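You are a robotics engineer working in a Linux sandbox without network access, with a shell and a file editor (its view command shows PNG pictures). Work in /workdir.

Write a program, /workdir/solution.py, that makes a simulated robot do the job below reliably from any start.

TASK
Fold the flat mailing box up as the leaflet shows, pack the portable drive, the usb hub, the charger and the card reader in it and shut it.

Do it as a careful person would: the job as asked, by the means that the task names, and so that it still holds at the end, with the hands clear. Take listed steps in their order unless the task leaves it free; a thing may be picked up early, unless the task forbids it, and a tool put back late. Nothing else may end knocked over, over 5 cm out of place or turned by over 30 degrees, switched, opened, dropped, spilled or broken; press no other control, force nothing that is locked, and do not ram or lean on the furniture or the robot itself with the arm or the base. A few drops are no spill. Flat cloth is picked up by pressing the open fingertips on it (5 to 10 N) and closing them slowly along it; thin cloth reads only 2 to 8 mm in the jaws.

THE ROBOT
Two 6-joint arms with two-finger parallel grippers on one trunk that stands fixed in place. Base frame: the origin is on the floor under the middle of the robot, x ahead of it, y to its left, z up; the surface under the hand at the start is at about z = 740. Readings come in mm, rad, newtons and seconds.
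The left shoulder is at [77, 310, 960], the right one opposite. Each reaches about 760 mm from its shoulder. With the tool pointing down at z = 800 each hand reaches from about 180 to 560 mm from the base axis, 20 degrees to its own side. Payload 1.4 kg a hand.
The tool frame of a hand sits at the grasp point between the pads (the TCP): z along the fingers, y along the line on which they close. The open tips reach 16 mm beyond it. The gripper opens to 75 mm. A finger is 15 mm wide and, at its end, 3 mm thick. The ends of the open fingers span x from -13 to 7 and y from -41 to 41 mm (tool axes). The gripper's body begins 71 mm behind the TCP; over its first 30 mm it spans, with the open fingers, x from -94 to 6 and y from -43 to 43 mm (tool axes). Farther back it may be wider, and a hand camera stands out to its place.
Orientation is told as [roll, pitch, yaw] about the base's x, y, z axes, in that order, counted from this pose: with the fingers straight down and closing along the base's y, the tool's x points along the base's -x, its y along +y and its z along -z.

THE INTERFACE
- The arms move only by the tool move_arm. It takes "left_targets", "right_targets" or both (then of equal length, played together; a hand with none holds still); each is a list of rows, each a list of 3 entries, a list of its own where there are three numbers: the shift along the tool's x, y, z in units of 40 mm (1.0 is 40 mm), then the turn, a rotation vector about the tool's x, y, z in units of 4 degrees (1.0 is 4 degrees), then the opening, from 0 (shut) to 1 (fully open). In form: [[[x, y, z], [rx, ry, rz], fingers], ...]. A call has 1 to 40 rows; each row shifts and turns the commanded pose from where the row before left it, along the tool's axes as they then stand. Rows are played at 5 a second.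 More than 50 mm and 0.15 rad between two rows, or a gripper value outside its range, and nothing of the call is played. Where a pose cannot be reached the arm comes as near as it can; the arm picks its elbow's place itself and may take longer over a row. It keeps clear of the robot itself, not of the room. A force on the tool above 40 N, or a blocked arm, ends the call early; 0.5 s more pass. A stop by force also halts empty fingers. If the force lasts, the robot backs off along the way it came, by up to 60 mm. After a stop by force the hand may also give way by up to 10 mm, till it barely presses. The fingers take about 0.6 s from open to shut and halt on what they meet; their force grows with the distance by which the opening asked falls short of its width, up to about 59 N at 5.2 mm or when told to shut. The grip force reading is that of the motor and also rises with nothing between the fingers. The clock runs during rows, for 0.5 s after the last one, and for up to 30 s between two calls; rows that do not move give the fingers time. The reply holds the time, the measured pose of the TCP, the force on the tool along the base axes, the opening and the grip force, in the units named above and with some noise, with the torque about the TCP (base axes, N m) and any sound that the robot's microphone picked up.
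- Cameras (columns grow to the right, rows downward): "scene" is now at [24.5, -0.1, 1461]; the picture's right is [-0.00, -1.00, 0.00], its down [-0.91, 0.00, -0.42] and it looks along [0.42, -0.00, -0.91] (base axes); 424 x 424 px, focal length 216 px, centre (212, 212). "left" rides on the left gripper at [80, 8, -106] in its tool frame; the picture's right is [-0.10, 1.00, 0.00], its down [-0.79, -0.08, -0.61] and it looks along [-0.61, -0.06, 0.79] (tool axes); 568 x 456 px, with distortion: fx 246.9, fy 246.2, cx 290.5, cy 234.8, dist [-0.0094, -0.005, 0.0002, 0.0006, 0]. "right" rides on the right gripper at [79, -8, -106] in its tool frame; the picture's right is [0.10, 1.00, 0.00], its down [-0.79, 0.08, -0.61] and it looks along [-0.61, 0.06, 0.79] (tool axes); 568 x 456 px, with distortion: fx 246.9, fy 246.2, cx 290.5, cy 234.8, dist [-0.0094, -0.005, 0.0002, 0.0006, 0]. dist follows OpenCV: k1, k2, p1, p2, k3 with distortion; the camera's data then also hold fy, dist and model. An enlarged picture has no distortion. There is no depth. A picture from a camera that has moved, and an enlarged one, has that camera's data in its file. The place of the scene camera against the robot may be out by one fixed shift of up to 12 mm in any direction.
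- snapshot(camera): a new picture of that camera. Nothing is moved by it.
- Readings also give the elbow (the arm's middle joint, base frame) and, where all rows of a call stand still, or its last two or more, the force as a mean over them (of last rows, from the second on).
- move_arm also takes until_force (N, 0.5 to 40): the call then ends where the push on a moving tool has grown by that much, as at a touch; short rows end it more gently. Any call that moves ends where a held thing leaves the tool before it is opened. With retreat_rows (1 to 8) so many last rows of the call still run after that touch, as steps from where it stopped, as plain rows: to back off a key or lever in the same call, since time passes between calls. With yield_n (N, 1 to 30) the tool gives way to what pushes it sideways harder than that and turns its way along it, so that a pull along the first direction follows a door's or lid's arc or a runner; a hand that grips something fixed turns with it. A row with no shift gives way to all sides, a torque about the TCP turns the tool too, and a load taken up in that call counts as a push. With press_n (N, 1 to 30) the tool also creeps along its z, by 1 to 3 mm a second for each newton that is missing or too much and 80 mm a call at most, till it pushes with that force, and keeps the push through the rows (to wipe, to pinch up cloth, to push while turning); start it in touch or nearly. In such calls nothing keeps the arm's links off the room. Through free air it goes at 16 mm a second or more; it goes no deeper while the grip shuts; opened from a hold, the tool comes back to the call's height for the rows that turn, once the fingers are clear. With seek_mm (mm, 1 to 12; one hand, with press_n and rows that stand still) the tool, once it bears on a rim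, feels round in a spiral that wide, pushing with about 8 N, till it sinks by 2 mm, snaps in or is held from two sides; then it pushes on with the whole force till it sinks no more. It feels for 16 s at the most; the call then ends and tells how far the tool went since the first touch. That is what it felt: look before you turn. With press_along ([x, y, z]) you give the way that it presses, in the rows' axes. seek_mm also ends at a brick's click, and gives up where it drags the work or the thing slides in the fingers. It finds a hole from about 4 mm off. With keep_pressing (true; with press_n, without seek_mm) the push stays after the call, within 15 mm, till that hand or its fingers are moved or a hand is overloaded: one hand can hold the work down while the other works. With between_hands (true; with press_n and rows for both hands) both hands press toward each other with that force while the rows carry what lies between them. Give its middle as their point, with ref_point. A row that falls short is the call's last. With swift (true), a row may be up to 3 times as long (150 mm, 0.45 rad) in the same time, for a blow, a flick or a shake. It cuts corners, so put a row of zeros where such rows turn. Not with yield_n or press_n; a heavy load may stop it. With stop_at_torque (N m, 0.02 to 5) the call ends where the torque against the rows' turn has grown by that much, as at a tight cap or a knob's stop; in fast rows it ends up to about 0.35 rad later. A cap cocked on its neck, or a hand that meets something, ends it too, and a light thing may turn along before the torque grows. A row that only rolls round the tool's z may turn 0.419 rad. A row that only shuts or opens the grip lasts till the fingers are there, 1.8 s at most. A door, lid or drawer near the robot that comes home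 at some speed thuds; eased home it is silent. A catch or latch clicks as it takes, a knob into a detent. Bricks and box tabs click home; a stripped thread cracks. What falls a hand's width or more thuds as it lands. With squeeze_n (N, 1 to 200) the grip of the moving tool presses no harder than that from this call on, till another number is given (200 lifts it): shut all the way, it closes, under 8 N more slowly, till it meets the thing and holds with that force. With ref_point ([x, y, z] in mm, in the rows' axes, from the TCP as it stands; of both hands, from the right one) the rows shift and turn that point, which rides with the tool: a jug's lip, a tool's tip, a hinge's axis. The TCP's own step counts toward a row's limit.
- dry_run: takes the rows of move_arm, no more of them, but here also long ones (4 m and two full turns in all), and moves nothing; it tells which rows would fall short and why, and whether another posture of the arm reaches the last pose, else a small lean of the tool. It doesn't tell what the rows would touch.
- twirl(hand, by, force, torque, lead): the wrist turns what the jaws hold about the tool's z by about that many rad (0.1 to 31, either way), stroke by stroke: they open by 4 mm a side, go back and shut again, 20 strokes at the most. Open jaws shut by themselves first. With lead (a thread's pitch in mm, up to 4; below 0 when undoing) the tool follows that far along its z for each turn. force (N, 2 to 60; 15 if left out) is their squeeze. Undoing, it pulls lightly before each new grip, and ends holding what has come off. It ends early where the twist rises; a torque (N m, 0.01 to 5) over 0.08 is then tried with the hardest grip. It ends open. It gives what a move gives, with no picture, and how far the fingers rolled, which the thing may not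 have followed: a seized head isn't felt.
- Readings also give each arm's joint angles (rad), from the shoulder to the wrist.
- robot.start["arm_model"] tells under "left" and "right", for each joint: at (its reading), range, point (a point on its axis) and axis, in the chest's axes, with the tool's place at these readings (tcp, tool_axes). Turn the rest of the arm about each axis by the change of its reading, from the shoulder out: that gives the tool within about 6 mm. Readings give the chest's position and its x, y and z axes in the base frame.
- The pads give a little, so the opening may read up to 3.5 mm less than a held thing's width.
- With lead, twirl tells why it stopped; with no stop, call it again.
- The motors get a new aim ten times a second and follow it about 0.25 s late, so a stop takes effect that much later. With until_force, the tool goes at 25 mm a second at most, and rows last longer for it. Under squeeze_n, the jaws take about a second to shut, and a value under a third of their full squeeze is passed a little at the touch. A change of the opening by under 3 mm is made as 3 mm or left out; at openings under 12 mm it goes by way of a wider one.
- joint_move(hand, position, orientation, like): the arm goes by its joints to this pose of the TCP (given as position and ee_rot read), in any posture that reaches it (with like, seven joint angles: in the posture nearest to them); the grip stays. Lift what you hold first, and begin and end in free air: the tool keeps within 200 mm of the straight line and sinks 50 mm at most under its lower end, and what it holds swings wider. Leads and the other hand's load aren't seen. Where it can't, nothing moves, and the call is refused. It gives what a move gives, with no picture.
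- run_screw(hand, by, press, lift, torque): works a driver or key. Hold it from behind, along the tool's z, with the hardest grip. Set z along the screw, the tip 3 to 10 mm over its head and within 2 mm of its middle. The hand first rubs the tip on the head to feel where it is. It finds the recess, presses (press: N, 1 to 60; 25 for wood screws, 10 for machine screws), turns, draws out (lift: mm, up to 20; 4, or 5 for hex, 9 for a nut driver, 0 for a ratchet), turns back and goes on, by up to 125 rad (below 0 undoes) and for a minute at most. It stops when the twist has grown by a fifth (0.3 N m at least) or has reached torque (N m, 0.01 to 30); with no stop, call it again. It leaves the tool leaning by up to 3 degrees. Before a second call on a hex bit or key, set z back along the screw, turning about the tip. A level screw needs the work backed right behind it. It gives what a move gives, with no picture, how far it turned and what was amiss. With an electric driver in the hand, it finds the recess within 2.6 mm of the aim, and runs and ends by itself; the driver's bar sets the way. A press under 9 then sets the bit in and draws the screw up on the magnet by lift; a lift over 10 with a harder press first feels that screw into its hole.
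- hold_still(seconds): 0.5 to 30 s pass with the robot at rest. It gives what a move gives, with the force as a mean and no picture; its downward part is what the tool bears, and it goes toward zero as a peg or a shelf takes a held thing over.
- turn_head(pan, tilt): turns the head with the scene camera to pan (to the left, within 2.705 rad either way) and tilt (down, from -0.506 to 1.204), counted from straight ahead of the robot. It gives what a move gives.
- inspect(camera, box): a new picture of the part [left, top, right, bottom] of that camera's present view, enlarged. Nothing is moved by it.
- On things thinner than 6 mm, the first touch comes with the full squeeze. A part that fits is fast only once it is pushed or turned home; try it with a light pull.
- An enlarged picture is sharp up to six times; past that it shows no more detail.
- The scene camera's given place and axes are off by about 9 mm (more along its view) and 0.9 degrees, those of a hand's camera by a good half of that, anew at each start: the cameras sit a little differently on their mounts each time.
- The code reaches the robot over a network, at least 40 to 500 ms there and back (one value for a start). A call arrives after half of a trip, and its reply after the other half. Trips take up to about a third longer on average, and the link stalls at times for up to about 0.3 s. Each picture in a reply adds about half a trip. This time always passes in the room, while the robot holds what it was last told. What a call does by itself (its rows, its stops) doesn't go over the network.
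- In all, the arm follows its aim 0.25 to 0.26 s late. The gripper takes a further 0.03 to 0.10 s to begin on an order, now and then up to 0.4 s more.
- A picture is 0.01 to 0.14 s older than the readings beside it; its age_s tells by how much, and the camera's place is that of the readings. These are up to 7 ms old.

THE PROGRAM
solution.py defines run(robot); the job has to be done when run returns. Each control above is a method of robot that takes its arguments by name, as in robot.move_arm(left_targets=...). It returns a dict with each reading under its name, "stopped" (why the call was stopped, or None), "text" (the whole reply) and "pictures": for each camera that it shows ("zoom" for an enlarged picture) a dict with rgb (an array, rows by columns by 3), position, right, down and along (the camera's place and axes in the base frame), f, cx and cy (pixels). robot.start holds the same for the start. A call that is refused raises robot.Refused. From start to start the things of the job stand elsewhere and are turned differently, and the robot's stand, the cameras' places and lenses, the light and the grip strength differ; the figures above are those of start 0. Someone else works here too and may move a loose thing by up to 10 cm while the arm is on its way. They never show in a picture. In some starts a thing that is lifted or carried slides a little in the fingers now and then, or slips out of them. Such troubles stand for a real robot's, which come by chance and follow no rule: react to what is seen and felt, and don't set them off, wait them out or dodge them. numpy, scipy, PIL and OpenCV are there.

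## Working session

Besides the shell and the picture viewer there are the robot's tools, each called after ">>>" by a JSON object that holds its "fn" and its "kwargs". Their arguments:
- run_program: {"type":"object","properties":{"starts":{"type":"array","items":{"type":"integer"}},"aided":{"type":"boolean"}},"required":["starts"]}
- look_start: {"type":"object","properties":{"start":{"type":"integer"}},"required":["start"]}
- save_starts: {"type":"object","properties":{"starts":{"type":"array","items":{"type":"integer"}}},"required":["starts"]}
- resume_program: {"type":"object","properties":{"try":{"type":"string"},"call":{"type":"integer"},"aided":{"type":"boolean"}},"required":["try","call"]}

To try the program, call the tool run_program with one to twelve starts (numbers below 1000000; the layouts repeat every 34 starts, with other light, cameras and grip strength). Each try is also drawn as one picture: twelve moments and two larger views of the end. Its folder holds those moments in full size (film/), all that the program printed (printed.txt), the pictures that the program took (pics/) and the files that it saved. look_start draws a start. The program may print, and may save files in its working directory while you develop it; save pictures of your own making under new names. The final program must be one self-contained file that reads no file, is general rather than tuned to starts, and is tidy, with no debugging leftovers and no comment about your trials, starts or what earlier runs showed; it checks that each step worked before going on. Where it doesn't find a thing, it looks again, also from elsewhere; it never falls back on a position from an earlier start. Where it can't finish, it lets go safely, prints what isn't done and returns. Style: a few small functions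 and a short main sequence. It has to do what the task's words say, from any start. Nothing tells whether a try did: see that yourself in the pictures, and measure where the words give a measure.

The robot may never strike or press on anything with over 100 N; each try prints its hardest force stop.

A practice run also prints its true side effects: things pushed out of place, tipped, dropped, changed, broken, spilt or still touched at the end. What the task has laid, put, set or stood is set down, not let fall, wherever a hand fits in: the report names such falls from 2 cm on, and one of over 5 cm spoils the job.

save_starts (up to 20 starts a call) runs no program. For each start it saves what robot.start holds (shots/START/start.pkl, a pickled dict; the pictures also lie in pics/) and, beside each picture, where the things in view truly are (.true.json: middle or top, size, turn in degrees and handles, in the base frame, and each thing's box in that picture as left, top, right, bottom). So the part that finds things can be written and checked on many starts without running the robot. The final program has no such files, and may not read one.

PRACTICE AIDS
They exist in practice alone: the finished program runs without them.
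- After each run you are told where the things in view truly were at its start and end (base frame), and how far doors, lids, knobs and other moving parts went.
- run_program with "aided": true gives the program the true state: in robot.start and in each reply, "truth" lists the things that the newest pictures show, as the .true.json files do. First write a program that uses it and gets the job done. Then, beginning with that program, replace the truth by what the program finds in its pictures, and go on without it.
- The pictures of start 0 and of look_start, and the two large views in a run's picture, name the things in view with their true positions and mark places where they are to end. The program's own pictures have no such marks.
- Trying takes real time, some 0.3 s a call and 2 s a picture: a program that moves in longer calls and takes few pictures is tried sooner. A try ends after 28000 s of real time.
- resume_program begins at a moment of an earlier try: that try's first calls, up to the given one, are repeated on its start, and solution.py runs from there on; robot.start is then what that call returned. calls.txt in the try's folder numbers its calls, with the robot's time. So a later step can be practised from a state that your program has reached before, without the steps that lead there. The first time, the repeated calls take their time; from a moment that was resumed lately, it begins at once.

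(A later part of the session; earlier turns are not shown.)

```bash
cd /workdir; cat ex.py; cat solution.py
```

```text
import copy
from cal import *
BAND=np.radians([0.25,0.7,0.5,0.35,0.35,0.3])
TIP=A(0,0,16)
KJ=A(80,80,80,10,10,10)*1000
Z3=np.zeros(3)
class W:
    """aim of a hand: fingertip place p, axes R, opening g, force F on the work, point of the tool that p means"""
    def __init__(s,p,R,g,F=Z3,at=TIP): s.p=A(*p); s.R=R; s.g=g; s.F=A(*F); s.at=A(*at)
    def but(s,**k):
        d=dict(s.__dict__); d.update(k)
        if 'at' in k and 'p' not in k: d['p']=s.p+d['R']@(A(*k['at'])-s.at)
        return W(**d)
def between(a,b,step,turn,dF=2.5):
    a=a.but(at=b.at); w=logr(a.R.T@b.R)
    n=max(1,int(np.ceil(max(np.linalg.norm(b.p-a.p)/step,np.degrees(np.linalg.norm(w))/turn,np.linalg.norm(b.F-a.F)/dF)-1e-6)))
    return [W(a.p+(b.p-a.p)*k/n,a.R@rotv(w*k/n),b.g,a.F+(b.F-a.F)*k/n,b.at) for k in range(1,n+1)]
class Rig(Bot):
    def __init__(s,robot,cal):
        super().__init__(robot); D=pickle.load(open(cal,'rb'))
        s.box=D['box'].copy(); s.M={h:D[h] for h in SIGN}; s.fric={h:np.zeros(6) for h in SIGN}
        s.aim={h:W(*s.tip(h,TIP),s.cmd[h][2]) for h in SIGN}; s.last={h:ik(h,*s.pose(h))[0] for h in SIGN}
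        s.T={}; s.mlog=[]; s.states={}
    def frame(s): return A(s.box[0],s.box[1],TABLE),Rz(s.box[2])
    def tip(s,h,at=None):
        at=s.aim[h].at if at is None else at
        p,R=s.M[h].true(ik(h,*s.pose(h))[0]); o,B=s.frame()
        return B.T@(p+R@at-o),B.T@R
    def solve(s,h,w):
        o,B=s.frame(); a,m=s.M[h].command(o+B@(w.p-w.R@w.at),B@w.R)
        p,R,pts,ax=fk(h,a,True); d=np.cross(ax,p+R@w.at-pts)@(B@w.F)/KJ
        if min(m,(a+d-LO).min(),(HI-a-d).min())<0.02: raise RuntimeError(f'{h} cannot reach {w.p} {np.degrees(a)} {np.degrees(d)}')
        return a,d
    def path(s,h,*pts,step=30,turn=6,dF=2.5):
        w=[s.aim[h]]
        for q in pts:
            q=q if isinstance(q,W) else w[-1].but(**q) if isinstance(q,dict) else w[-1].but(p=q)
            w+=between(w[-1],q,step,turn,dF)
        return w[1:]
    def run(s,ways,comp=1,**kw):
        out={}
        for h,way in ways.items():
            o=[]
            for w in way:
                a,d=s.solve(h,w)
                s.fric[h]=np.clip(s.fric[h]+4*(a-s.last[h]),-BAND,BAND); s.last[h]=a
                o.append((*fk(h,a+d+comp*s.fric[h]),w.g))
            out[h]=o; s.aim[h]=way[-1]
        r=s.play(out,**kw)
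        for h in ways: s.mlog.append((h,ik(h,*s.cmd[h][:2])[0],ik(h,*s.pose(h))[0],r[h+'_wrist_force'],r[h+'_wrist_torque']))
        if r['stopped']:
            for h in ways: s.aim[h]=s.aim[h].but(p=s.tip(h)[0],R=s.tip(h)[1],F=Z3); s.last[h]=ik(h,*s.pose(h))[0]; s.fric[h]=np.zeros(6)
        s.keep(); return r
    def move(s,h,*pts,step=30,turn=6,dF=2.5,**kw): return s.run({h:s.path(h,*pts,step=step,turn=turn,dF=dF)},**kw)
    def jmove(s,**tg):
        ways={}
        for h,w in tg.items():
            a,_=s.solve(h,w)
            ways[h]=jway(s,h,a,w.g); s.aim[h]=w; s.last[h]=a; s.fric[h]=np.zeros(6)
        s.play(ways); s.keep()
    def park(s,*hs):
        s.play({h:jway(s,h,park_joints(h)) for h in hs})
        for h in hs: s.aim[h]=W(*s.tip(h,TIP),s.cmd[h][2]); s.last[h]=park_joints(h); s.fric[h]=np.zeros(6)
        s.keep()
    def ang(s):
        T={t['name'].replace('flat mailing box ',''):t for t in s.r.get('truth',[])}; s.T=T
        sh=lambda n:''.join(w[0] for w in n.split()).upper()
        o=' '.join(f"{sh(n)}={t['now']:.0f}" for n,t in sorted(T.items()) if 'now' in t and abs(t['now'])>0.6)
        t=T.get('flat mailing box')
        return o+(f" | {t['centre'][0]:.0f},{t['centre'][1]:.0f},{t['centre'][2]:.0f} y{t['yaw']+90:.0f} t{t['tilt']}" if t else '')
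    def say(s,h,tag=''):
        p,R=s.tip(h); o,B=s.frame(); snd=[f'{k}:{v}' for k,v in s.r.items() if 'sound' in k or 'hear' in k]
        print(tag,h[0],p,'lag',s.aim[h].p-p,'F',(B.T@s.r[h+'_wrist_force']).round().astype(int),s.ang(),*snd)
    def top(s,tag=None,c=(20,0,20),r=62):
        if not hasattr(s,'scam'): s.scam=s.snap('scene')
        o,B=s.frame(); q=proj(s.scam,*campose(s.scam),o+B@A(*c))
        return s.snap('scene',tag,[int(q[0]-r),int(q[1]-r),int(q[0]+r),int(q[1]+r)])
    def save(s): pickle.dump((s.log,s.mlog),open('log.pkl','wb')); pickle.dump(s.states,open('states.pkl','wb'))
    def keep(s): s.states[round(s.r['t'],1)]=copy.deepcopy({k:v for k,v in s.__dict__.items() if k in('box','box0','t0','fric','aim','last','cmd')})
    def load(s,run):
        S=pickle.load(open(f'/workdir/runs/{run}/states.pkl','rb')); t=max(t for t in S if t<=s.r['t']+0.1); s.__dict__.update(S[t])
def ori(yaw=0,pitch=0,roll=0): return Rz(yaw)@Ry(pitch)@Rx(roll)@R0
def sync(b):
    """practice only: follow the true box"""
    b.ang(); t=b.T.get('flat mailing box')
    if t is None: return
    now=A(t['centre'][0],t['centre'][1],(t['yaw']+270)%360-180)
    if not hasattr(b,'t0'): b.t0=now; b.box0=b.box.copy(); return
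    setbox(b,b.box0+now-b.t0)
def resume(b,**aims):
    for h,F in aims.items():
        w=b.aim[h].but(g=0,F=F); b.aim[h]=w
def setbox(b,new):
    o,B=b.frame(); b.box=A(*new); o2,B2=b.frame()
    for h in SIGN:
        w=b.aim[h]; b.aim[h]=w.but(p=B2.T@(o+B@w.p-o2),R=B2.T@B@w.R,F=B2.T@B@w.F)
def cs(t): return np.cos(np.radians(t)),np.sin(np.radians(t))
def resync(b,h,up=0):
    """make the commanded pose known again"""
    if up:
        p,R,g=b.cmd[h]; b.go(h,p+A(0,0,up))
    p,R=b.pose(h)
    b.r=b.robot.joint_move(hand=h,position=p.tolist(),orientation=Rot.from_matrix(R@R0).as_euler('xyz').tolist(),like=b.r[h+'_joint angles'])
    g=b.cmd[h][2]; g=0 if g<0.02 else g
    b.cmd[h]=[p,R,g]; b.aim[h]=W(*b.tip(h,TIP),g); b.last[h]=ik(h,p,R)[0]; b.fric[h]=np.zeros(6)
    print('resync',h,b.pose(h)[0]-p,np.degrees(logr(b.pose(h)[1]@R.T)))
def stiffness(b,h,w):
    a,_=b.solve(h,w.but(F=Z3)); p,R,pts,ax=fk(h,a,True); J=np.cross(ax,p+R@w.at-pts)@b.frame()[1]
    return np.linalg.inv(J.T@(J/KJ[:,None]))
def track(b,h,legs,step=6,gain=0.7,limit=5,bias=Z3,**kw):
    """follow legs of aims, learning from each leg's lag how much more force the work needs"""
    for leg in legs:
        b.move(h,*[w.but(F=w.F+bias) for w in leg],step=step,**kw); b.say(h,f'track {bias}')
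        bias=np.clip(bias+gain*stiffness(b,h,leg[-1])@(leg[-1].p-b.tip(h)[0]),-limit,limit)
    return bias
import sys; sys.path.insert(0,'/workdir')
from steps import *
def run(robot):
    b=Rig(robot,'/workdir/cal0.pkl')
    try: go(b)
    finally: b.save()
def look(b): b.park('left','right'); b.top(c=(60,0,20),r=70); sync(b)
def go(b):
    if b.r['t']>0: b.load('058_start0')
    b.box=A(359,3,0); look(b)
    close_wings(b)
    b.park('left','right'); b.top(c=(0,0,40),r=50); b.say('right')
    b.r=b.robot.hold_still(seconds=10); b.top(c=(0,0,40),r=50); b.say('right')
```

```bash
cd /workdir; cat steps.py | head -420
```

```text
from ex import *
UP=A(0,0,1)
def hold(b,h,u=0,v=55,F=22,pitch=-10,yaw=0,lean=15):
    sg=SIGN[h]; w=W((u,sg*v,70),Rx(-lean*sg)@ori(-yaw*sg,pitch),0)
    b.move(h,b.aim[h].but(F=Z3)); p=b.aim[h].p
    b.move(h,A(p[0],p[1],max(p[2],70)),w,A(u,sg*v,12)); b.move(h,A(u,sg*v,3),dict(F=(0,0,-F)),step=10,dF=4)
def unhold(b,h,to=None):
    p=b.aim[h].p
    b.move(h,dict(F=Z3),A(p[0],p[1],70),*([to] if to is not None else []),dF=5)
def both(b,h,pts,opts,**kw):
    o=OTHER[h]; w=b.path(h,*pts,**kw); a0=b.aim[o]; a1=a0.but(**opts); n=len(w)
    return b.run({h:w,o:[a1.but(p=a0.p+(a1.p-a0.p)*(k+1)/n,F=a0.F+(a1.F-a0.F)*(k+1)/n) for k in range(n)]})
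def lift_side(b,h,u=0,F=13,lean=-2):
    sg=SIGN[h]; d=A(0,-sg,0); e=A(u,146.7*sg,0); R=ori(0,0,-lean*sg); at=(0,-2*sg,16); F0=b.aim[OTHER[h]].F
    b.move(h,W(e-8*d+70*UP,R,0,at=at),e-8*d+10*UP); b.move(h,dict(p=e-7*d,F=-4*UP),e,step=8); z=b.tip(h)[0][2]
    both(b,h,[dict(p=e+z*UP,F=F*d-3*UP)],dict(F=F0-0.5*F*d),dF=2); b.say(h,f'edge z{z:.1f}')
    def arc(t,f,ft=0):
        c,s=cs(t); return dict(p=A(u,sg*(101.6+45*c),z+45*s),F=f*(c*d-s*UP)+ft*(s*d+c*UP))
    b.move(h,arc(0,F),arc(10,F,3),arc(20,F,5),arc(30,F,5),arc(40,F,5),arc(52,F-1,5),step=1.5,dF=1); b.say(h,'52')
    both(b,h,[arc(35,3,1),dict(p=e-8*d+20*UP,F=Z3)],dict(F=F0),step=8,dF=3); b.say(h,'rel')
    return z
def set_side(b,h,z,u=0,F=22,top=164):
    sg=SIGN[h]; d=A(0,-sg,0); e=A(u,146.7*sg,0)
    def st(t,f,r=36,fr=0):
        c,s=cs(t); return dict(p=A(u,sg*(101.6+r*c+2*s),1.3+r*s-3*c),F=f*A(0,-sg*s,c)+fr*(c*d-s*UP))
    b.move(h,dict(p=e-6*d+(z+2)*UP,R=ori(0,0,-30*sg)),dict(p=e+2*d+(z+2)*UP,F=3*d),step=6); b.say(h,'under')
    b.move(h,st(20,4,41,4),st(30,4,40,4),st(45,5,38,2),st(60,5),dict(st(70,4),R=ori(0,0,-20*sg)),step=5); b.say(h,'70')
    b.move(h,*[st(t,4) for t in range(80,131,10)],st(140,8),st(150,F*0.7),st(top,F),step=8); b.say(h,'over')
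    b.move(h,st(130,2),st(110,0),A(u,sg*110,60),step=12,dF=4); b.say(h,'rel')
def can(b,h,w,m=0.06):
    try: a,d=b.solve(h,w)
    except RuntimeError: return False
    p,R=fk(h,a); c=p+R@A(80,0,-106)
    return min((a-LO).min(),(HI-a).min())>m and (c[0]>200 or c[2]>868)
def wall_frame(h,side):
    sg=SIGN[h]; c,s=cs(side); return A(0,sg*c,s),A(0,-sg*s,c),Rx(-sg*(90-side))
def fold_ear(b,h,end,start=-22,top=160,flip=False,side=82,hgt=26):
    sg=SIGN[h]; a,n,L=wall_frame(h,side); d=A(end,0,0); ax=np.cross(d,n); P=A(end*68.2,sg*101.6,1.3)
    r=47 if end<0 and not flip else 35
    def st(t,g,f=0,ahead=0):
        Q=rotv(ax*np.radians(t)); lean=(18 if flip else -10 if end>0 else 0)*np.clip((110-t)/70,0,1)
        R=L@Ry(lean)@ori(180*flip)
        return W(P+hgt*a+Q@d*r+n*np.clip((t-100)/10,0,5),rotv(ax*np.radians(t+ahead))@R,g/75,f*Q@np.cross(ax,d),at=(3,0,16))
    def ok(t,g,f=0):
        return next(w for k in range(0,33,3) for w in [st(t,g,f,k)] if can(b,h,w) and can(b,h,w.but(p=w.p+45*UP)))
    w=ok(start,36 if flip else 48); b.jmove(**{h:w.but(p=w.p+45*UP)}); b.move(h,w); b.say(h,'down')
    b.move(h,ok(start+5,24),ok(start+12,12),ok(start+20,6),turn=7); b.say(h,'fork')
    ts=[t for t in range(start+25,top+1,5) if can(b,h,st(t,6,1.5))]
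    b.move(h,*[st(t,6,1.5) for t in ts],turn=7); b.say(h,f'ear{ts[-1]}')
    e=0.57*(ts[-1]-10); w=ok(e,6); b.move(h,*[ok(t,6) for t in np.linspace(ts[-1],e,6)],w.but(g=0.4),w.but(g=0.4,p=w.p+45*UP),turn=8); b.say(h,'rel')
    return int(e)
def ears(b,h):
    fold_ear(b,h,1); pinch_ear(b,h); fold_ear(b,h,-1,fold_ear(b,h,-1),flip=True)
def pinch_ear(b,h,side=85,r=34,hgt=24):
    sg=SIGN[h]; a,n,L=wall_frame(h,side); d=A(1,0,0); P=A(68.2,sg*101.6,1.3); R=L@ori(0,-8)
    def st(t,out,g=None):
        c,s=cs(t); gap=r*s+out+2.6
        return W(P+hgt*a+d*r*c+n*(gap/2-out-1.3),R,(gap if g is None else g)/75,at=(6.5,0,16))
    w=st(55,12); b.jmove(**{h:w.but(p=w.p+40*UP)}); b.move(h,w); b.say(h,'down')
    b.move(h,st(70,10),st(90,8),st(110,5),st(130,2),step=8); b.say(h,'130')
    b.move(h,st(145,0),st(160,0),st(175,0,0),st(175,0,0),st(175,0,0),step=8); b.say(h,f"flat {b.r[h+'_opening']}")
    w=st(130,4); b.move(h,st(160,2),st(145,3),w,st(110,4),st(90,4),st(75,4),step=10); b.move(h,b.aim[h].p+40*UP); b.say(h,'rel')
def grip_side(b,h,u=0,side=84,F=3):
    sg=SIGN[h]; a,n,L=wall_frame(h,side); w=W(A(u,sg*101.6,1.3)+22*a,L@ori(0,-8),0.5)
    b.move(h,w.but(p=w.p+50*UP),w); b.move(h,dict(g=0)); b.move(h,dict(F=-F*UP)); b.say(h,f"grip {b.r[h+'_opening']}")
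def ungrip(b,h):
    b.move(h,dict(F=Z3),dict(g=0.4),dict(g=0.4),dict(g=0.4),b.aim[h].p+50*UP)
def flap(end,t,psi,r,hinge=48):
    c,s=cs(t); c2,s2=cs(t+psi)
    return A(end*(71.6+hinge*c+(r-hinge)*c2),0,1.3+hinge*s+(r-hinge)*s2),A(-end*s2,0,c2)
def lift_end(b,h,end,r,v,F,steps,pitch=0,lean=8,up=1,ft=3.5):
    sg=SIGN[h]; d=A(0,-sg,0); F0=b.aim[OTHER[h]].F
    def arc(t,psi,f,ft=0,out=0):
        p,T=flap(end,t,psi,r); return dict(p=p+A(0,sg*(v+out),z),F=f*d+ft*T)
    z=0; e=arc(0,0,0)['p']*[1,1,0]
    b.move(h,W(e-9*d+70*UP,ori(0,pitch,-lean*sg),0,at=(0,-2*sg,16)),e-9*d+10*UP); b.move(h,dict(p=e-8*d,F=-4*UP),e-4*d,step=8); z=b.tip(h)[0][2]-1.3
    t,psi=steps[0]; b.aim[h]=b.aim[h].but(at=(0,-2*sg,17-up))
    both(b,h,[dict(p=A(*(arc(t,psi,0)['p'][:2]),z+up+0.3),F=F*d-3*UP)],dict(F=F0-0.5*F*d),dF=2); b.say(h,f'edge z{z:.1f}')
    for t,psi in steps[1:]:
        b.move(h,arc(t,psi,F+psi/20,ft+psi/18),step=2.5 if t<=10 else 5,dF=0.7); b.say(h,(t,psi))
        if b.aim[h].p[1]*sg-b.tip(h)[0][1]*sg>20: break
    both(b,h,[arc(t*0.8,psi*0.5,F*0.5,1),arc(t*0.6,psi*0.4,0,0,3),arc(t*0.6,psi*0.4,0,0,18)],dict(F=F0),step=10,dF=3); b.say(h,'rel')
def roll_over(b,h,v=-70):
    sg=SIGN[h]; R=ori(-90*sg)
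    def st(u,z,g=0,F=Z3): return W((u-g/2,v,z),R,g/75,F)
    def arc(psi,g,f,rho=34):
        c,s=cs(psi); return st(-70+rho*s-(1.3+3*(g==0))*c,46.3+rho*c+1.3*s,g,f*A(c,0,-s))
    b.move(h,A(*b.aim[h].p[:2],115)); b.jmove(**{h:st(-135,115)}); b.move(h,st(-151,95),st(-151,58)); b.say(h,'behind')
    b.move(h,st(-140,60,0,(1,0,1)),st(-120,71,0,(2,0,1)),st(-100,77,0,(3,0,0)),step=8)
    bias=track(b,h,[[arc(0,0,3.5),arc(15,0,4.5)],[arc(35,0,5)],[arc(55,0,6)],[arc(70,0,6.5),arc(80,0,7)],[arc(81+k,8+8*k,7) for k in range(7)]])
    b.move(h,st(-36,38,56,(0,0,-9)),st(-36,33,48,(0,0,-9)),st(-36,28,40,(0,0,-9)),step=4); b.say(h,'down')
    b.move(h,st(-37,22,36,(0,0,-8)),st(-40,18,33,(0,0,-6)),step=4); b.say(h,'down')
    for g in (24,16,12,8,4):
        b.move(h,st(-73+max(g,9.4)/2+g/2,20,g),step=3); b.say(h,f"{g} o{b.r[h+'_opening']} f{b.r[h+'_finger_force']}")
    b.move(h,dict(g=0.3),dict(g=0.3),dict(g=0.3)); b.say(h,'open'); b.move(h,b.aim[h].p+70*UP); b.say(h,'rel')
def curl(b,h,v=-55,d=14):
    sg=SIGN[h]; C=A(-7.5,0,16); S=C+d*A(-.707,0,-.707)
    def edge(t,psi,pitch,F,at=S,r=95):
        p,T=flap(-1,t,psi,r); return W(p-1.3*T+A(0,v,0),Rx(-12*sg)@ori(0,pitch),0,F,at)
    w=edge(46,0,3,Z3); b.move(h,A(*b.aim[h].p[:2],115)); b.move(h,w.but(p=w.p+A(-12,0,30)),w.but(p=w.p+A(-10,0,0))); b.say(h,'behind')
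    b.move(h,edge(55,0,3,(1.5,0,-0.5)),edge(70,2,5,(2.5,0,-1)),edge(85,8,12,(3,0,-2)),edge(90,26,20,(2.5,0,-7)),edge(90,42,20,(2,0,-6)),edge(90,60,20,(2,0,-5)),step=6); b.say(h,'edge')
    b.move(h,edge(90,75,20,(2,0,-7.5),C,81),edge(90,90,18,(1.5,0,-9),C,81),edge(90,100,18,(1,0,-13),C,81),step=5); b.say(h,'press')
    b.move(h,edge(80,80,20,(0,0,-3),C,81),edge(60,60,20,Z3,C,95),A(-110,v,105),step=10); b.say(h,'rel')
def tuck_in(b,h,v=-70,g=50):
    sg=SIGN[h]; R=ori(-90*sg); c=A(-69,v,46.3); at=A(0,-g/2-1.5,16)
    def face(t,psi,F,rho=41):
        p,T=flap(-1,t,psi,48+rho); return W(p-2.8*T+A(0,v,0),R,g/75,F,at)
    w=face(52,40,Z3); b.jmove(**{h:w.but(p=w.p+A(-16,0,25))}); b.move(h,w.but(p=w.p+A(-14,0,0))); b.say(h,'behind')
    b.move(h,face(64,42,(1,0,-0.3)),face(78,46,(2,0,-1.3)),face(87,52,(2.5,0,-3)),step=6); f=4; goal=0
    for k in range(16):
        d=b.tip(h)[0]-c; th=np.degrees(np.arctan2(d[0],d[2]))%360; b.say(h,f'th{th:.0f} r{np.hypot(d[0],d[2]):.0f} f{f:.1f}')
        if th>142: break
        if k: f=np.clip(f+(goal-th-3)*0.2,5,12)
        goal=th+12; co,si=cs(goal); c2,s2=cs(th+6+np.interp(th,[60,110,140],[8,0,0])); rho=np.interp(goal,[90,130,175],[39,36,34])
        b.move(h,W(c+rho*A(si,0,co),R,g/75,f*A(c2,0,-s2),at),step=4)
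def squeeze(b,h):
    p=b.tip(h)[0]; v=b.aim[h].p[1]
    b.move(h,dict(p=A(-46,v,7),F=(-2.5,0,-5)),step=3); b.say(h,'low')
    b.move(h,dict(p=A(-46,v,6),F=(-5,0,0)),step=3); b.say(h,'level')
    for g in (40,32):
        b.move(h,dict(g=g/75,at=(0,-g/2-1.5,16),p=b.aim[h].p,F=(-np.clip((g-20)*0.5,0,5),0,0)),step=3); b.say(h,f"{g} o{b.r[h+'_opening']} f{b.r[h+'_finger_force']}")
    for k in range(8):
        o=b.r[h+'_opening']; b.move(h,dict(g=0,at=(0,0,16),p=A(-73+min(o,24)/2,v,7),F=Z3),step=3); b.say(h,f"o{b.r[h+'_opening']} f{b.r[h+'_finger_force']}")
    b.move(h,dict(g=0.4),dict(g=0.4),dict(g=0.4)); b.say(h,'open'); b.move(h,b.aim[h].p+70*UP); b.say(h,'rel')
def lift_back(b,h,r=130,F=9):
    sg=SIGN[h]; d=A(0,-sg,0); F0=b.aim[OTHER[h]].F; at=(0,-2*sg,16)
    def arc(t,f,ft=0,out=0,z=0):
        p,T=flap(1,t,min(t,8),r,45); return W(p+A(0,sg*(134.5+out),z),Rx(-min(2+t/3,12)*sg)@ori(0,-9+t/10),0,f*d+ft*T,at)
    w=arc(0,0,0,9,-1.3); b.jmove(**{h:w.but(p=w.p+70*UP)}); b.move(h,w.but(p=w.p+10*UP)); b.move(h,w.but(F=-4*UP),w.p+5*d,step=8); z=b.tip(h)[0][2]
    both(b,h,[arc(0,F,-3,0,z-1)],dict(F=F0-0.7*F*d),dF=2); b.say(h,f'edge z{z:.1f}')
    for t in (5,15,30,50,70,86):
        b.move(h,*[arc(k,F,2.2,0,z-1) for k in np.arange(t-5 if t<=5 else t-10,t+1,5)[1:]],step=4 if t<=5 else 10,dF=1); b.say(h,t)
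    both(b,h,[arc(75,F,1),arc(60,F*0.7,0.5),arc(48,2),arc(46,0,0,3),arc(46,0,0,20)],dict(F=F0),step=15,dF=3); b.say(h,'rel')
def flatten(b,h,v=20):
    sg=SIGN[h]
    def st(t,f,up=0):
        p,T=flap(1,t,0,110); return W(p+A(0,sg*v,0)+(1.3+up)*T,Rx(-15*sg)@ori(0,-20),0,-f*T)
    b.jmove(**{h:st(60,0,30)}); b.move(h,st(50,0),st(40,1),st(30,2),st(20,2.5),st(10,2.5),step=10); b.say(h,'10')
    b.move(h,st(0,4),st(0,15),step=10,dF=4); b.say(h,'0')
    b.move(h,st(0,3),st(10,0),st(25,0),st(40,0),step=10,dF=4); b.say(h,'up')
    for k in range(3): b.r=b.robot.hold_still(seconds=2); b.say(h,'wait')
def raise_back(b,h='right',r=105):
    o=OTHER[h]; sg=SIGN[h]; R=Rx(-45*sg)@ori(0,-5)
    grip_side(b,o,-30,90,0); g=b.aim[o]
    def arc(t,f,v=110,back=0):
        p,T=flap(1,t,np.clip(t/3,0,6),r,45); return W(p+A(0,sg*v,0)-back*T,R,0,f*T)
    w=W((71.6+r,sg*150,8),R,0)
    b.move(o,dict(p=g.p+34*UP,F=0.6*UP)); b.jmove(**{h:w.but(p=w.p+60*UP)}); b.move(h,w); b.say(h,'beside'); b.top(c=(100,0,20),r=70)
    b.move(h,w.p-A(0,sg*38,0),step=10); b.say(h,'under')
    b.run({o:b.path(o,g.but(F=Z3),g.but(F=-8*UP),step=8),h:b.path(h,arc(8,1.5),step=3)}); b.say(h,'down')
    for t in (25,45,65,80,90):
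        b.move(h,*[arc(k,2.4,back=np.interp(k,[0,45,90],[18,16,8])) for k in (t-8,t)],step=10); b.say(h,t)
    b.top(c=(60,0,60),r=70)
    b.move(h,*[arc(k,f,back=16) for k,f in((75,1.5),(60,0.5),(45,0),(30,0))],step=15); b.say(h,'back')
    b.move(h,b.aim[h].p+A(0,sg*45,0)); b.say(h,'rel'); ungrip(b,o); b.say(o,'free')
ITEMS={'portable drive':('left',54,(8,60),0),'usb hub':('left',32,(8,6),0),'charger':('right',40,(38,-52),90),'card reader':('right',40,(-18,-52),90)}
def pack(b,name):
    for k in range(3):
        b.snap('scene'); t=b.truth[name]; x=b.truth['flat mailing box']
        try: return pack1(b,name,Rz(-x['yaw']-90)@(A(*t['centre'])-x['centre'])*[1,1,0],t['yaw']-x['yaw'])
        except RuntimeError as e:
            print(e); h=ITEMS[name][0]; resync(b,h); b.park(h)
def pack1(b,name,p,yaw):
    h,wd,(u,v),ty=ITEMS[name]
    w=next(w for y in sorted([(yaw+k*180) for k in(-2,-1,0,1,2)],key=lambda y:abs(y-ty)) for pitch in (0,) for w in [W(p+4*UP,ori(y,pitch),min(1,(wd+22)/75),at=(-3,0,16))] if can(b,h,w))
    b.jmove(**{h:w.but(p=w.p+70*UP)}); b.move(h,w); b.say(h,'at'); b.move(h,dict(g=0)); b.say(h,f"grip {b.r[h+'_opening']}")
    b.move(h,b.aim[h].p+66*UP,step=15); b.say(h,f"up {b.r[h+'_opening']}")
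    b.move(h,dict(p=A(u,v,70),R=ori(ty)),step=40,turn=8); b.move(h,A(u,v,16)); b.move(h,dict(p=A(u,v,6),F=-3*UP),step=5); b.say(h,'set')
    b.move(h,dict(g=(wd+6)/75,F=Z3)); b.move(h,A(u,v,80)); b.say(h,'rel')
def flatten(b,h='right'):
    o=OTHER[h]; sg=SIGN[h]
    w=W((-68,-sg*60,70),Rx(20*sg)@ori(0,3),0); b.jmove(**{o:w}); b.move(o,w.p-18*UP,dict(p=w.p-23*UP,F=-8*UP),step=10,dF=4); b.say(o,'hold')
    def st(t,f,up=0):
        p,T=flap(1,t,0,115); return W(p+A(0,sg*70,0)+(1.3+up)*T,Rx(-15*sg)@ori(0,-25),0,-f*T)
    b.jmove(**{h:st(50,0,20)}); b.move(h,st(40,0),st(30,1),st(20,2.5),st(10,2.5),step=10); b.say(h,'10')
    b.move(h,st(4,3),step=10,dF=4); b.say(h,'0')
    b.move(h,st(10,0),st(25,0),st(40,0),step=15,dF=4); b.say(h,'up')
    unhold(b,o); b.say(o,'free')
def corner(R,d=-UP):
    """the corner of the shut fingertips that leads in direction d"""
    e=R.T@d; return A(6.5 if e[0]>0 else -7.5,np.sign(e[1])*2.5,16)
def sweep(b,h,P,d,r,lean,f,end=140,ahead=18):
    """drive the tip round the hinge through P, from outside (0) over the top toward d"""
    goal=None
    for k in range(18):
        e=b.tip(h)[0]-0.8*b.aim[h].F*[1,1,0]-P; th=np.degrees(np.arctan2(e[2],-e@d)); rho=np.hypot(e[2],e@d); b.say(h,f'th{th:.0f} r{rho:.0f} f{f:.1f}')
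        if th>end-3: return
        if goal: f=np.clip(f+(goal-th-4)*0.1,3.5,14)
        goal=min(th+ahead,end+1); c,s=cs(goal); c2,s2=cs(max(th+ahead/2,45)); F=f*(s2*d+c2*UP)+np.clip((r-rho)*0.3,-2,2)*(s2*UP-c2*d)
        b.move(h,dict(p=P+r*(s*UP-c*d)+0.8*F*[1,1,0],F=F,R=lean(goal)),step=6,dF=4)
def fold_flat(b,h,P,yaw,wd,hp,hR,pitch,wait=2,f=6,hF=15,t0=0,end=None):
    o=OTHER[h]; sg=SIGN[h]; Q=Rz(yaw); d=Q@A(0,-sg,0); P=A(*P,0); r=wd-10
    def R(t): return Q@Rx(-np.interp(t,[40,110],[45,25])*sg)@ori(0,pitch)
    H=W((*hp,70),Q@hR,0,at=corner(Q@hR)); w=W(P-d*(wd+12)+70*UP,R(0),0,at=(3,0,16))
    b.jmove(**{o:H,h:w}); b.move(h,w.p-50*UP); b.move(h,w.p-62*UP,P-d*(wd-7)+8*UP,step=8); b.say(h,'under')
    b.move(o,H.p-40*UP); both(b,o,[dict(p=H.p-68*UP,F=-3*UP)],dict(F=(0.7*d+1.5*UP)*(not t0)),step=5,dF=4); b.say(o,'hold'); both(b,o,[dict(F=-hF*UP)],dict(F=(2*d+3*UP)*(not t0)),dF=4); b.say(o,'hold')
    P=P+d*np.clip((b.tip(o)[0]-H.p)@d*0.7,-5,5)
    if t0: b.move(h,dict(p=P+r*(cs(t0)[1]*UP-cs(t0)[0]*d),F=1.5*d+UP),step=6)
    sweep(b,h,P+1.3*UP,d,r,R,f,end or 140)
    if not end:
        b.move(h,dict(p=P+r*d+7*UP,F=-22*UP),step=4,dF=3); b.say(h,'over')
        b.r=b.robot.hold_still(seconds=wait); b.say(h,'held')
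    if end and end<110: b.move(h,dict(p=P-22*d+20*UP,F=Z3),P-45*d+22*UP,P-55*d+70*UP,step=12,dF=5)
    else: b.move(h,dict(p=P+(r-4)*d+18*UP,F=-3*UP),dict(p=P+8*d+32*UP,F=Z3),P-8*d+70*UP,step=12,dF=5)
    b.say(h,'rel'); unhold(b,o); b.say(o,'free')
def turn_box(b,to):
    h='right'; w=W((-68,-15,28),Rx(24)@ori(90),0.4); b.jmove(right=w.but(p=w.p+50*UP)); b.move(h,w); b.move(h,dict(g=0)); b.say(h,f"grip {b.r[h+'_opening']}")
    w=b.aim[h]; o,B=b.frame(); way=[]
    for k in np.linspace(0,1,21)[1:]:
        x=b.box+(A(*to)-b.box)*k; Q=B.T@Rz(x[2]); way.append(w.but(p=B.T@(A(x[0],x[1],TABLE)-o)+Q@w.p,R=Q@w.R))
    b.run({h:way}); setbox(b,to); b.say(h,'turned'); ungrip(b,h); b.say(h,'free')
def shut(b,r=118):
    h,o='right','left'; Q=Rz(90)
    hR=Q@Rx(-35)@ori(0,-5); H=W((-68,0,75),hR,0,at=corner(hR))
    def st(t,f,back=0,rad=0):
        a=min(t,90)-np.interp(t,[0,20,80,98],[0,6,6,0])*(t<98); a=np.interp(t,[0,20,98],[0,14,90]); psi=t-a
        p,T=flap(1,a,psi,45.3+r,45.3); E=A(T[2],0,-T[0])
        return W(p-(1.3+back)*T,Q@Rx(np.interp(t,[120,170],[45,15]))@ori(0,-5),0,f*T-rad*E,at=(3,0,16))
    w=W((262,0,8),st(0,0).R,0,at=(3,0,16))
    b.jmove(left=H,right=w.but(p=w.p+70*UP)); b.move(o,H.p-20*UP,dict(p=H.p-28*UP,F=-10*UP),step=10,dF=4); b.say(o,'hold')
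    b.move(h,w,A(228,0,8),step=15); b.say(h,'under')
    for t in (30,50,70,90,110,125,140):
        b.move(h,*[st(k,np.interp(k,[85,100],[2,2.8]),np.interp(k,[0,45,70],[10,5,0])) for k in (t-10,t)],step=10); b.say(h,t)
    b.top(c=(30,0,60),r=70)
    b.move(o,dict(F=Z3),W((-92,0,64),Q@Rx(-55)@ori(0,-5),0,at=(0,0,16)),dF=5); b.say(o,'free')
    for t in (150,156):
        b.move(h,*[st(k,2.4,0,0.5) for k in (t-3,t)],step=6); b.say(h,t)
    b.move(o,A(-74,0,66),dict(p=A(-58,0,66),F=(2.5,0,0)),step=5,dF=1); b.say(o,'tuck'); b.top(c=(0,0,40),r=50)
    for t in (161,166,170):
        b.move(h,*[st(k,3,-1,1) for k in (t-2,t)],step=6); b.say(h,t)
    b.move(o,dict(p=A(-75,0,66),F=Z3),A(-140,0,90)); b.say(o,'free')
    for t in (175,180):
        b.move(h,*[st(k,5,0,-1) for k in (t-3,t)],step=6); b.say(h,t)
    b.top(c=(0,0,40),r=50)
    b.move(h,st(180,20),dF=3); b.say(h,'press'); b.r=b.robot.hold_still(seconds=2); b.say(h,'held')
    b.move(h,st(180,0),st(180,0,40),dF=4,step=10); b.say(h,'rel')
def lidst(t,f,back=0,rad=0,r=118):
    a=np.interp(t,[0,20,98],[0,14,90]); p,T=flap(1,a,t-a,45.3+r,45.3); E=A(T[2],0,-T[0])
    return W(p-(1.3+back)*T,Rz(90)@Rx(np.interp(t,[120,170],[45,15]))@ori(0,-5),0,f*T-rad*E,at=(3,0,16))
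def shut2(b):
    h,o='right','left'; Q=Rz(90); st=lidst
    b.move(o,dict(F=Z3),W((-92,0,64),Q@Rx(-55)@ori(0,-5),0,at=(0,0,16)),dF=5); b.say(o,'free')
    for t in (150,156):
        b.move(h,*[st(k,2.4,0,0) for k in (t-3,t)],step=6); b.say(h,t)
    b.move(o,A(-74,0,66),dict(p=A(-58,0,66),F=(2.5,0,0)),step=5,dF=1); b.say(o,'tuck')
    both(b,h,[st(k,2.6,0,-0.3) for k in (158,160,162,164)],dict(p=A(-48,0,60),F=(2.5,0,-1)),step=6); b.say(h,164)
    b.move(h,st(168,3,0,0)); b.say(h,168)
    b.move(o,dict(p=A(-75,0,66),F=Z3),A(-140,0,90)); b.say(o,'free')
    for t in (172,175,178,180):
        b.move(h,st(t,5,0,-1),step=6); b.say(h,t)
    b.top(c=(0,0,40),r=50)
    b.move(h,st(180,20),dF=3); b.say(h,'press'); b.r=b.robot.hold_still(seconds=2); b.say(h,'held')
    b.move(h,st(180,0),st(180,0,10),dF=4,step=10); b.say(h,'rel')
    b.move(h,st(180,0,40),dF=4,step=10); b.say(h,'rel')

def wing(h,t,th,N=0,ft=0,pin=0,s=95,w=21,out=0):
    sg=SIGN[h]; a=np.interp(t,[13,30,100],[13,26,90]); p,T=flap(1,a,t-a,45.3+s,45.3); E=A(T[2],0,-T[0]); V=A(0,sg,0); c,si=cs(th)
    q=p+V*(97+w*c+1.3*si+out-0.8*N)+T*(w*si-1.3*c)
    return W(q,Rx(-np.interp(th,[55,90],[50,35])*sg)@ori(0,np.interp(q[0],[50,200],[-3,-16])),0,-N*V+ft*T-pin*E,at=(0,-3*sg,16))
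def two(b,f,seq,**kw):
    ways={h:b.path(h,*[f(h,*x) for x in seq],**kw) for h in SIGN}; n=max(map(len,ways.values()))
    b.run({h:[w[int(np.ceil((k+1)*len(w)/n))-1] for k in range(n)] for h,w in ways.items()})
def close_wings(b):
    ws={h:wing(h,13,53,out=25) for h in SIGN}
    b.jmove(**{h:w.but(p=w.p+50*UP) for h,w in ws.items()}); two(b,lambda h:ws[h],[()])
    two(b,wing,[(13,53),(13,70,2.5),(14,93,6)],step=5,dF=1); b.say('left','sq'); b.say('right'); b.top(c=(100,0,20),r=70)
    for t in (30,50,70,90,105,120,130,140,150,157):
        two(b,wing,[(k,93,6,np.interp(k,[13,30,90,105],[0,0.9,1,1.5]),np.interp(k,[30,80,110,140],[0.5,2,2,0.3])) for k in (t-7,t)],step=8,dF=1); b.say('left',t); b.say('right')
        if t in (90,130,157): b.top(c=(50,0,60),r=60)
    two(b,lambda h,N,out:wing(h,157,90,N,out=out),[(0,0),(0,30)],dF=2); b.say('left','rel')
def prebend(b,top=133):
    h,o='right','left'; Q=Rz(90); st=lidst
    hR=Q@Rx(-35)@ori(0,-5); H=W((-68,0,75),hR,0,at=corner(hR)); w=W((262,0,8),st(0,0).R,0,at=(3,0,16))
    b.jmove(left=H,right=w.but(p=w.p+70*UP)); b.move(o,H.p-20*UP,dict(p=H.p-28*UP,F=-10*UP),step=10,dF=4); b.say(o,'hold')
    b.move(h,w,A(228,0,8),step=15); b.say(h,'under')
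    b.move(h,*[st(k,np.interp(k,[85,100],[2,2.8]),np.interp(k,[0,45,70],[10,5,0])) for k in list(range(20,top,10))+[top]],step=14); b.say(h,top)
    b.r=b.robot.hold_still(seconds=2)
    b.move(h,*[st(k,f) for k,f in((120,1.8),(105,1),(90,0.4),(75,0),(62,0),(50,0))],step=18); b.say(h,'back')
    b.move(h,b.aim[h].p+A(30,0,30)); unhold(b,o); b.say(o,'free')
def axes(y,z):
    y=y/np.linalg.norm(y); z=z-y*(y@z); z=z/np.linalg.norm(z); return np.c_[np.cross(y,z),y,z]
def vee(h,t,v,N=0,ft=0,up=0,g=52,w=25,s=95):
    sg=SIGN[h]; a=np.interp(t,[50,72,129],[35,48,90]); p,T=flap(1,a,t-a,45.3+s,45.3); V=A(0,sg,0)
    R=axes(sg*(np.sqrt(g*g-w*w)*V+w*T),Ry(np.interp(t,[50,120],[-20,0]))@-UP)
    return W(p+T*(w-1.3-up)+V*(v-0.8*N),R,g/75,-N*V+ft*T,at=(6.5,sg*g/2,16))
def close_wings(b):
    h,o='right','left'
    H=W((-68,0,75),Rx(-25)@ori(0,-3),0); w=vee(h,52,128)
    b.jmove(left=H,right=w.but(p=w.p+A(-10,-65,10))); b.move(o,H.p-20*UP,dict(p=H.p-28*UP,F=-10*UP),step=10,dF=4); b.say(o,'hold')
    b.move(h,w.p+A(0,-50,0),w); b.say(h,"behind"); b.top(c=(50,0,60),r=70)
    for t in (80,100,115,128):
        b.move(h,*[vee(h,k,128,0,np.interp(k,[70,128],[0,2.1])) for k in (t-14,t-7,t)],step=12); b.say(h,t)
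    b.move(o,dict(F=Z3),H.p+A(-5,30,0),A(-60,150,110),vee(o,128,135,up=20),vee(o,128,128),dF=5); b.say(o,'there'); b.top(c=(30,0,80),r=60)
    two(b,vee,[(130,120,0,1.1),(130,108,2.5,1.1),(130,97,5.5,1.1)],step=5,dF=1); b.say('left','sq'); b.say('right'); b.top(c=(30,0,80),r=60)
    for t in (138,146,153,158):
        two(b,vee,[(t,97,5.5,2)],step=6,dF=1); b.say('left',t); b.say('right')
    b.top(c=(30,0,60),r=60)
    two(b,vee,[(158,104,0,1.5),(158,115,0,1)],dF=2); b.say('left','rel')
    two(b,vee,[(158,115,0,0,10),(158,125,0,0,45)],dF=2,step=10); b.say('left','rel')
def turn_left(b,to):
    h='left'; w=W((-20,101.6,28),ori(0,-20),0.45); b.jmove(left=w.but(p=w.p+50*UP,R=Rx(10)@w.R)); b.move(h,w); b.move(h,dict(g=0)); b.say(h,f"grip {b.r[h+'_opening']}")
    w=b.aim[h]; o,B=b.frame(); way=[]
    for k in np.linspace(0,1,21)[1:]:
        x=b.box+(A(*to)-b.box)*k; Q=B.T@Rz(x[2]); way.append(w.but(p=B.T@(A(x[0],x[1],TABLE)-o)+Q@w.p,R=Q@w.R))
    b.run({h:way}); setbox(b,to); b.say(h,'turned'); ungrip(b,h); b.say(h,'free')
def hook(t,f,v=-80,back=0,s=100):
    a=np.interp(t,[0,20,61,129],[0,14,42,90]); p,T=flap(1,a,t-a,45.3+s,45.3)
    return W(p+A(0,v,0)-(1.3+back)*T,Rx(np.interp(t,[30,90,125],[55,45,30]))@ori(0,-5),0,f*T,at=(6.5,0,16))
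def close_wings(b,t0=45):
    h,o='right','left'
    hR=Ry(-35)@ori(-90,-22); H=W((-68,25,75),hR,0,at=corner(hR)); w=hook(t0,0,-150)
    b.jmove(left=H,right=w.but(p=w.p+A(0,-20,30))); b.move(o,H.p-20*UP,dict(p=H.p-28*UP,F=-10*UP),step=10,dF=4); b.say(o,'hold')
    b.move(h,w,hook(t0,0)); b.say(h,'behind'); b.top(c=(50,0,60),r=70)
    for t in (80,100,115,128):
        b.move(h,*[hook(k,np.interp(k,[60,128],[0,2.1]),np.interp(k,[90,120],[-80,-60]),np.interp(k,[60,95],[8,0])) for k in (t-14,t-7,t)],step=12); b.say(h,t)
    b.move(o,dict(F=Z3),H.p+A(-3,10,-12),A(-70,120,80),vee(o,128,150,up=20).but(p=A(-20,190,130)),vee(o,128,135,up=20),vee(o,128,128),dF=5); b.say(o,'there')
    b.run({o:b.path(o,vee(o,128,128,0,1),vee(o,128,128,0,2.1)),h:b.path(h,hook(128,1,-60),hook(128,0,-60,20))})
    b.move(h,vee(h,128,128,up=22),vee(h,128,128)); b.say(h,'there'); b.top(c=(30,0,80),r=60)
    two(b,vee,[(130,120,0,1.1),(130,108,2.5,1.1),(130,97,5.5,1.1)],step=5,dF=1); b.say('left','sq'); b.say('right'); b.top(c=(30,0,80),r=60)
    for t in (138,146,153,158):
        two(b,vee,[(t,97,5.5,2)],step=6,dF=1); b.say('left',t); b.say('right')
    b.top(c=(30,0,60),r=60)
    two(b,vee,[(158,104,0,1.5),(158,115,0,1)],dF=2); b.say('left','rel')
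    two(b,vee,[(158,115,0,0,10),(158,125,0,0,45)],dF=2,step=10); b.say('left','rel')
def vee(h,t,v,w,N=0,F=Z3,up=0,s=105,vi=51,g=None):
    sg=SIGN[h]; a=np.interp(t,[0,20,61,129],[0,14,42,90]); p,T=flap(1,a,t-a,45.3+s,45.3); V=A(0,sg,0); D=(v-vi)*V+w*T
    g=min(75,np.linalg.norm(D)) if g is None else g
    return W(p-T*(1.3+up)+V*(vi-0.8*N),axes(sg*D,-UP),g/75,A(*F)-N*V,at=(6.5,-sg*g/2,16))
def close_wings(b,t0=45):
    h,o='right','left'
    hR=Ry(-35)@ori(-90,-22); H=W((-68,20,75),hR,0,at=corner(hR)); w=hook(t0,0,-150)
    b.jmove(left=H,right=w.but(p=w.p+A(0,-20,30))); b.move(o,H.p-20*UP,dict(p=H.p-28*UP,F=-10*UP),step=10,dF=4); b.say(o,'hold')
    b.move(h,w,hook(t0,0)); b.say(h,'behind')
    b.move(h,*[hook(k,np.interp(k,[60,128],[0,1.6]),-80,np.interp(k,[60,95],[8,0])) for k in (60,70,80,90,100)],step=12); b.say(h,100)
    b.move(h,vee(h,112,126,0,0,(-1.2,0,-0.7),g=0),vee(h,120,126,0,0,(-1.2,0,-1.2),g=0),step=12); b.say(h,120)
    b.move(h,*[vee(h,120,126,0,0,(-1.2,0,-1.2),g=g) for g in (15,30,45,60,75)]); b.say(h,'open')
    b.move(h,vee(h,127,124,14,0,(-1,0,-1.8)),vee(h,134,122,24,0,(-0.7,0,-2.6)),step=6); b.say(h,134); b.top(c=(30,0,80),r=60)
    b.move(o,dict(F=Z3),H.p+A(-3,10,-12),dF=5); b.say(h,'alone')
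    b.move(o,A(-70,120,80),vee(o,134,122,24,up=20).but(p=A(-40,140,160)),vee(o,134,122,24,up=20),vee(o,134,122,24,up=2),dF=5); b.say(o,'there'); b.say(h); b.top(c=(30,0,80),r=60)
    F=(-0.4,0,-1.4)
    two(b,vee,[(134,118,24,0,F),(134,108,24,2.5,F),(134,97,24,5.5,F)],step=3,dF=1); b.say('left','sq'); b.say('right'); b.top(c=(30,0,80),r=60)
    for t in (140,147,153,158):
        two(b,vee,[(t,97,24,5.5,(-0.5,0,-2))],step=6,dF=1); b.say('left',t); b.say('right')
    b.top(c=(30,0,60),r=60)
    two(b,vee,[(158,104,24,0,F),(158,115,24,0,F)],dF=2); b.say('left','rel')
    two(b,vee,[(158,115,24,0,Z3,10),(158,115,24,0,Z3,45)],dF=2,step=10); b.say('left','rel')
```

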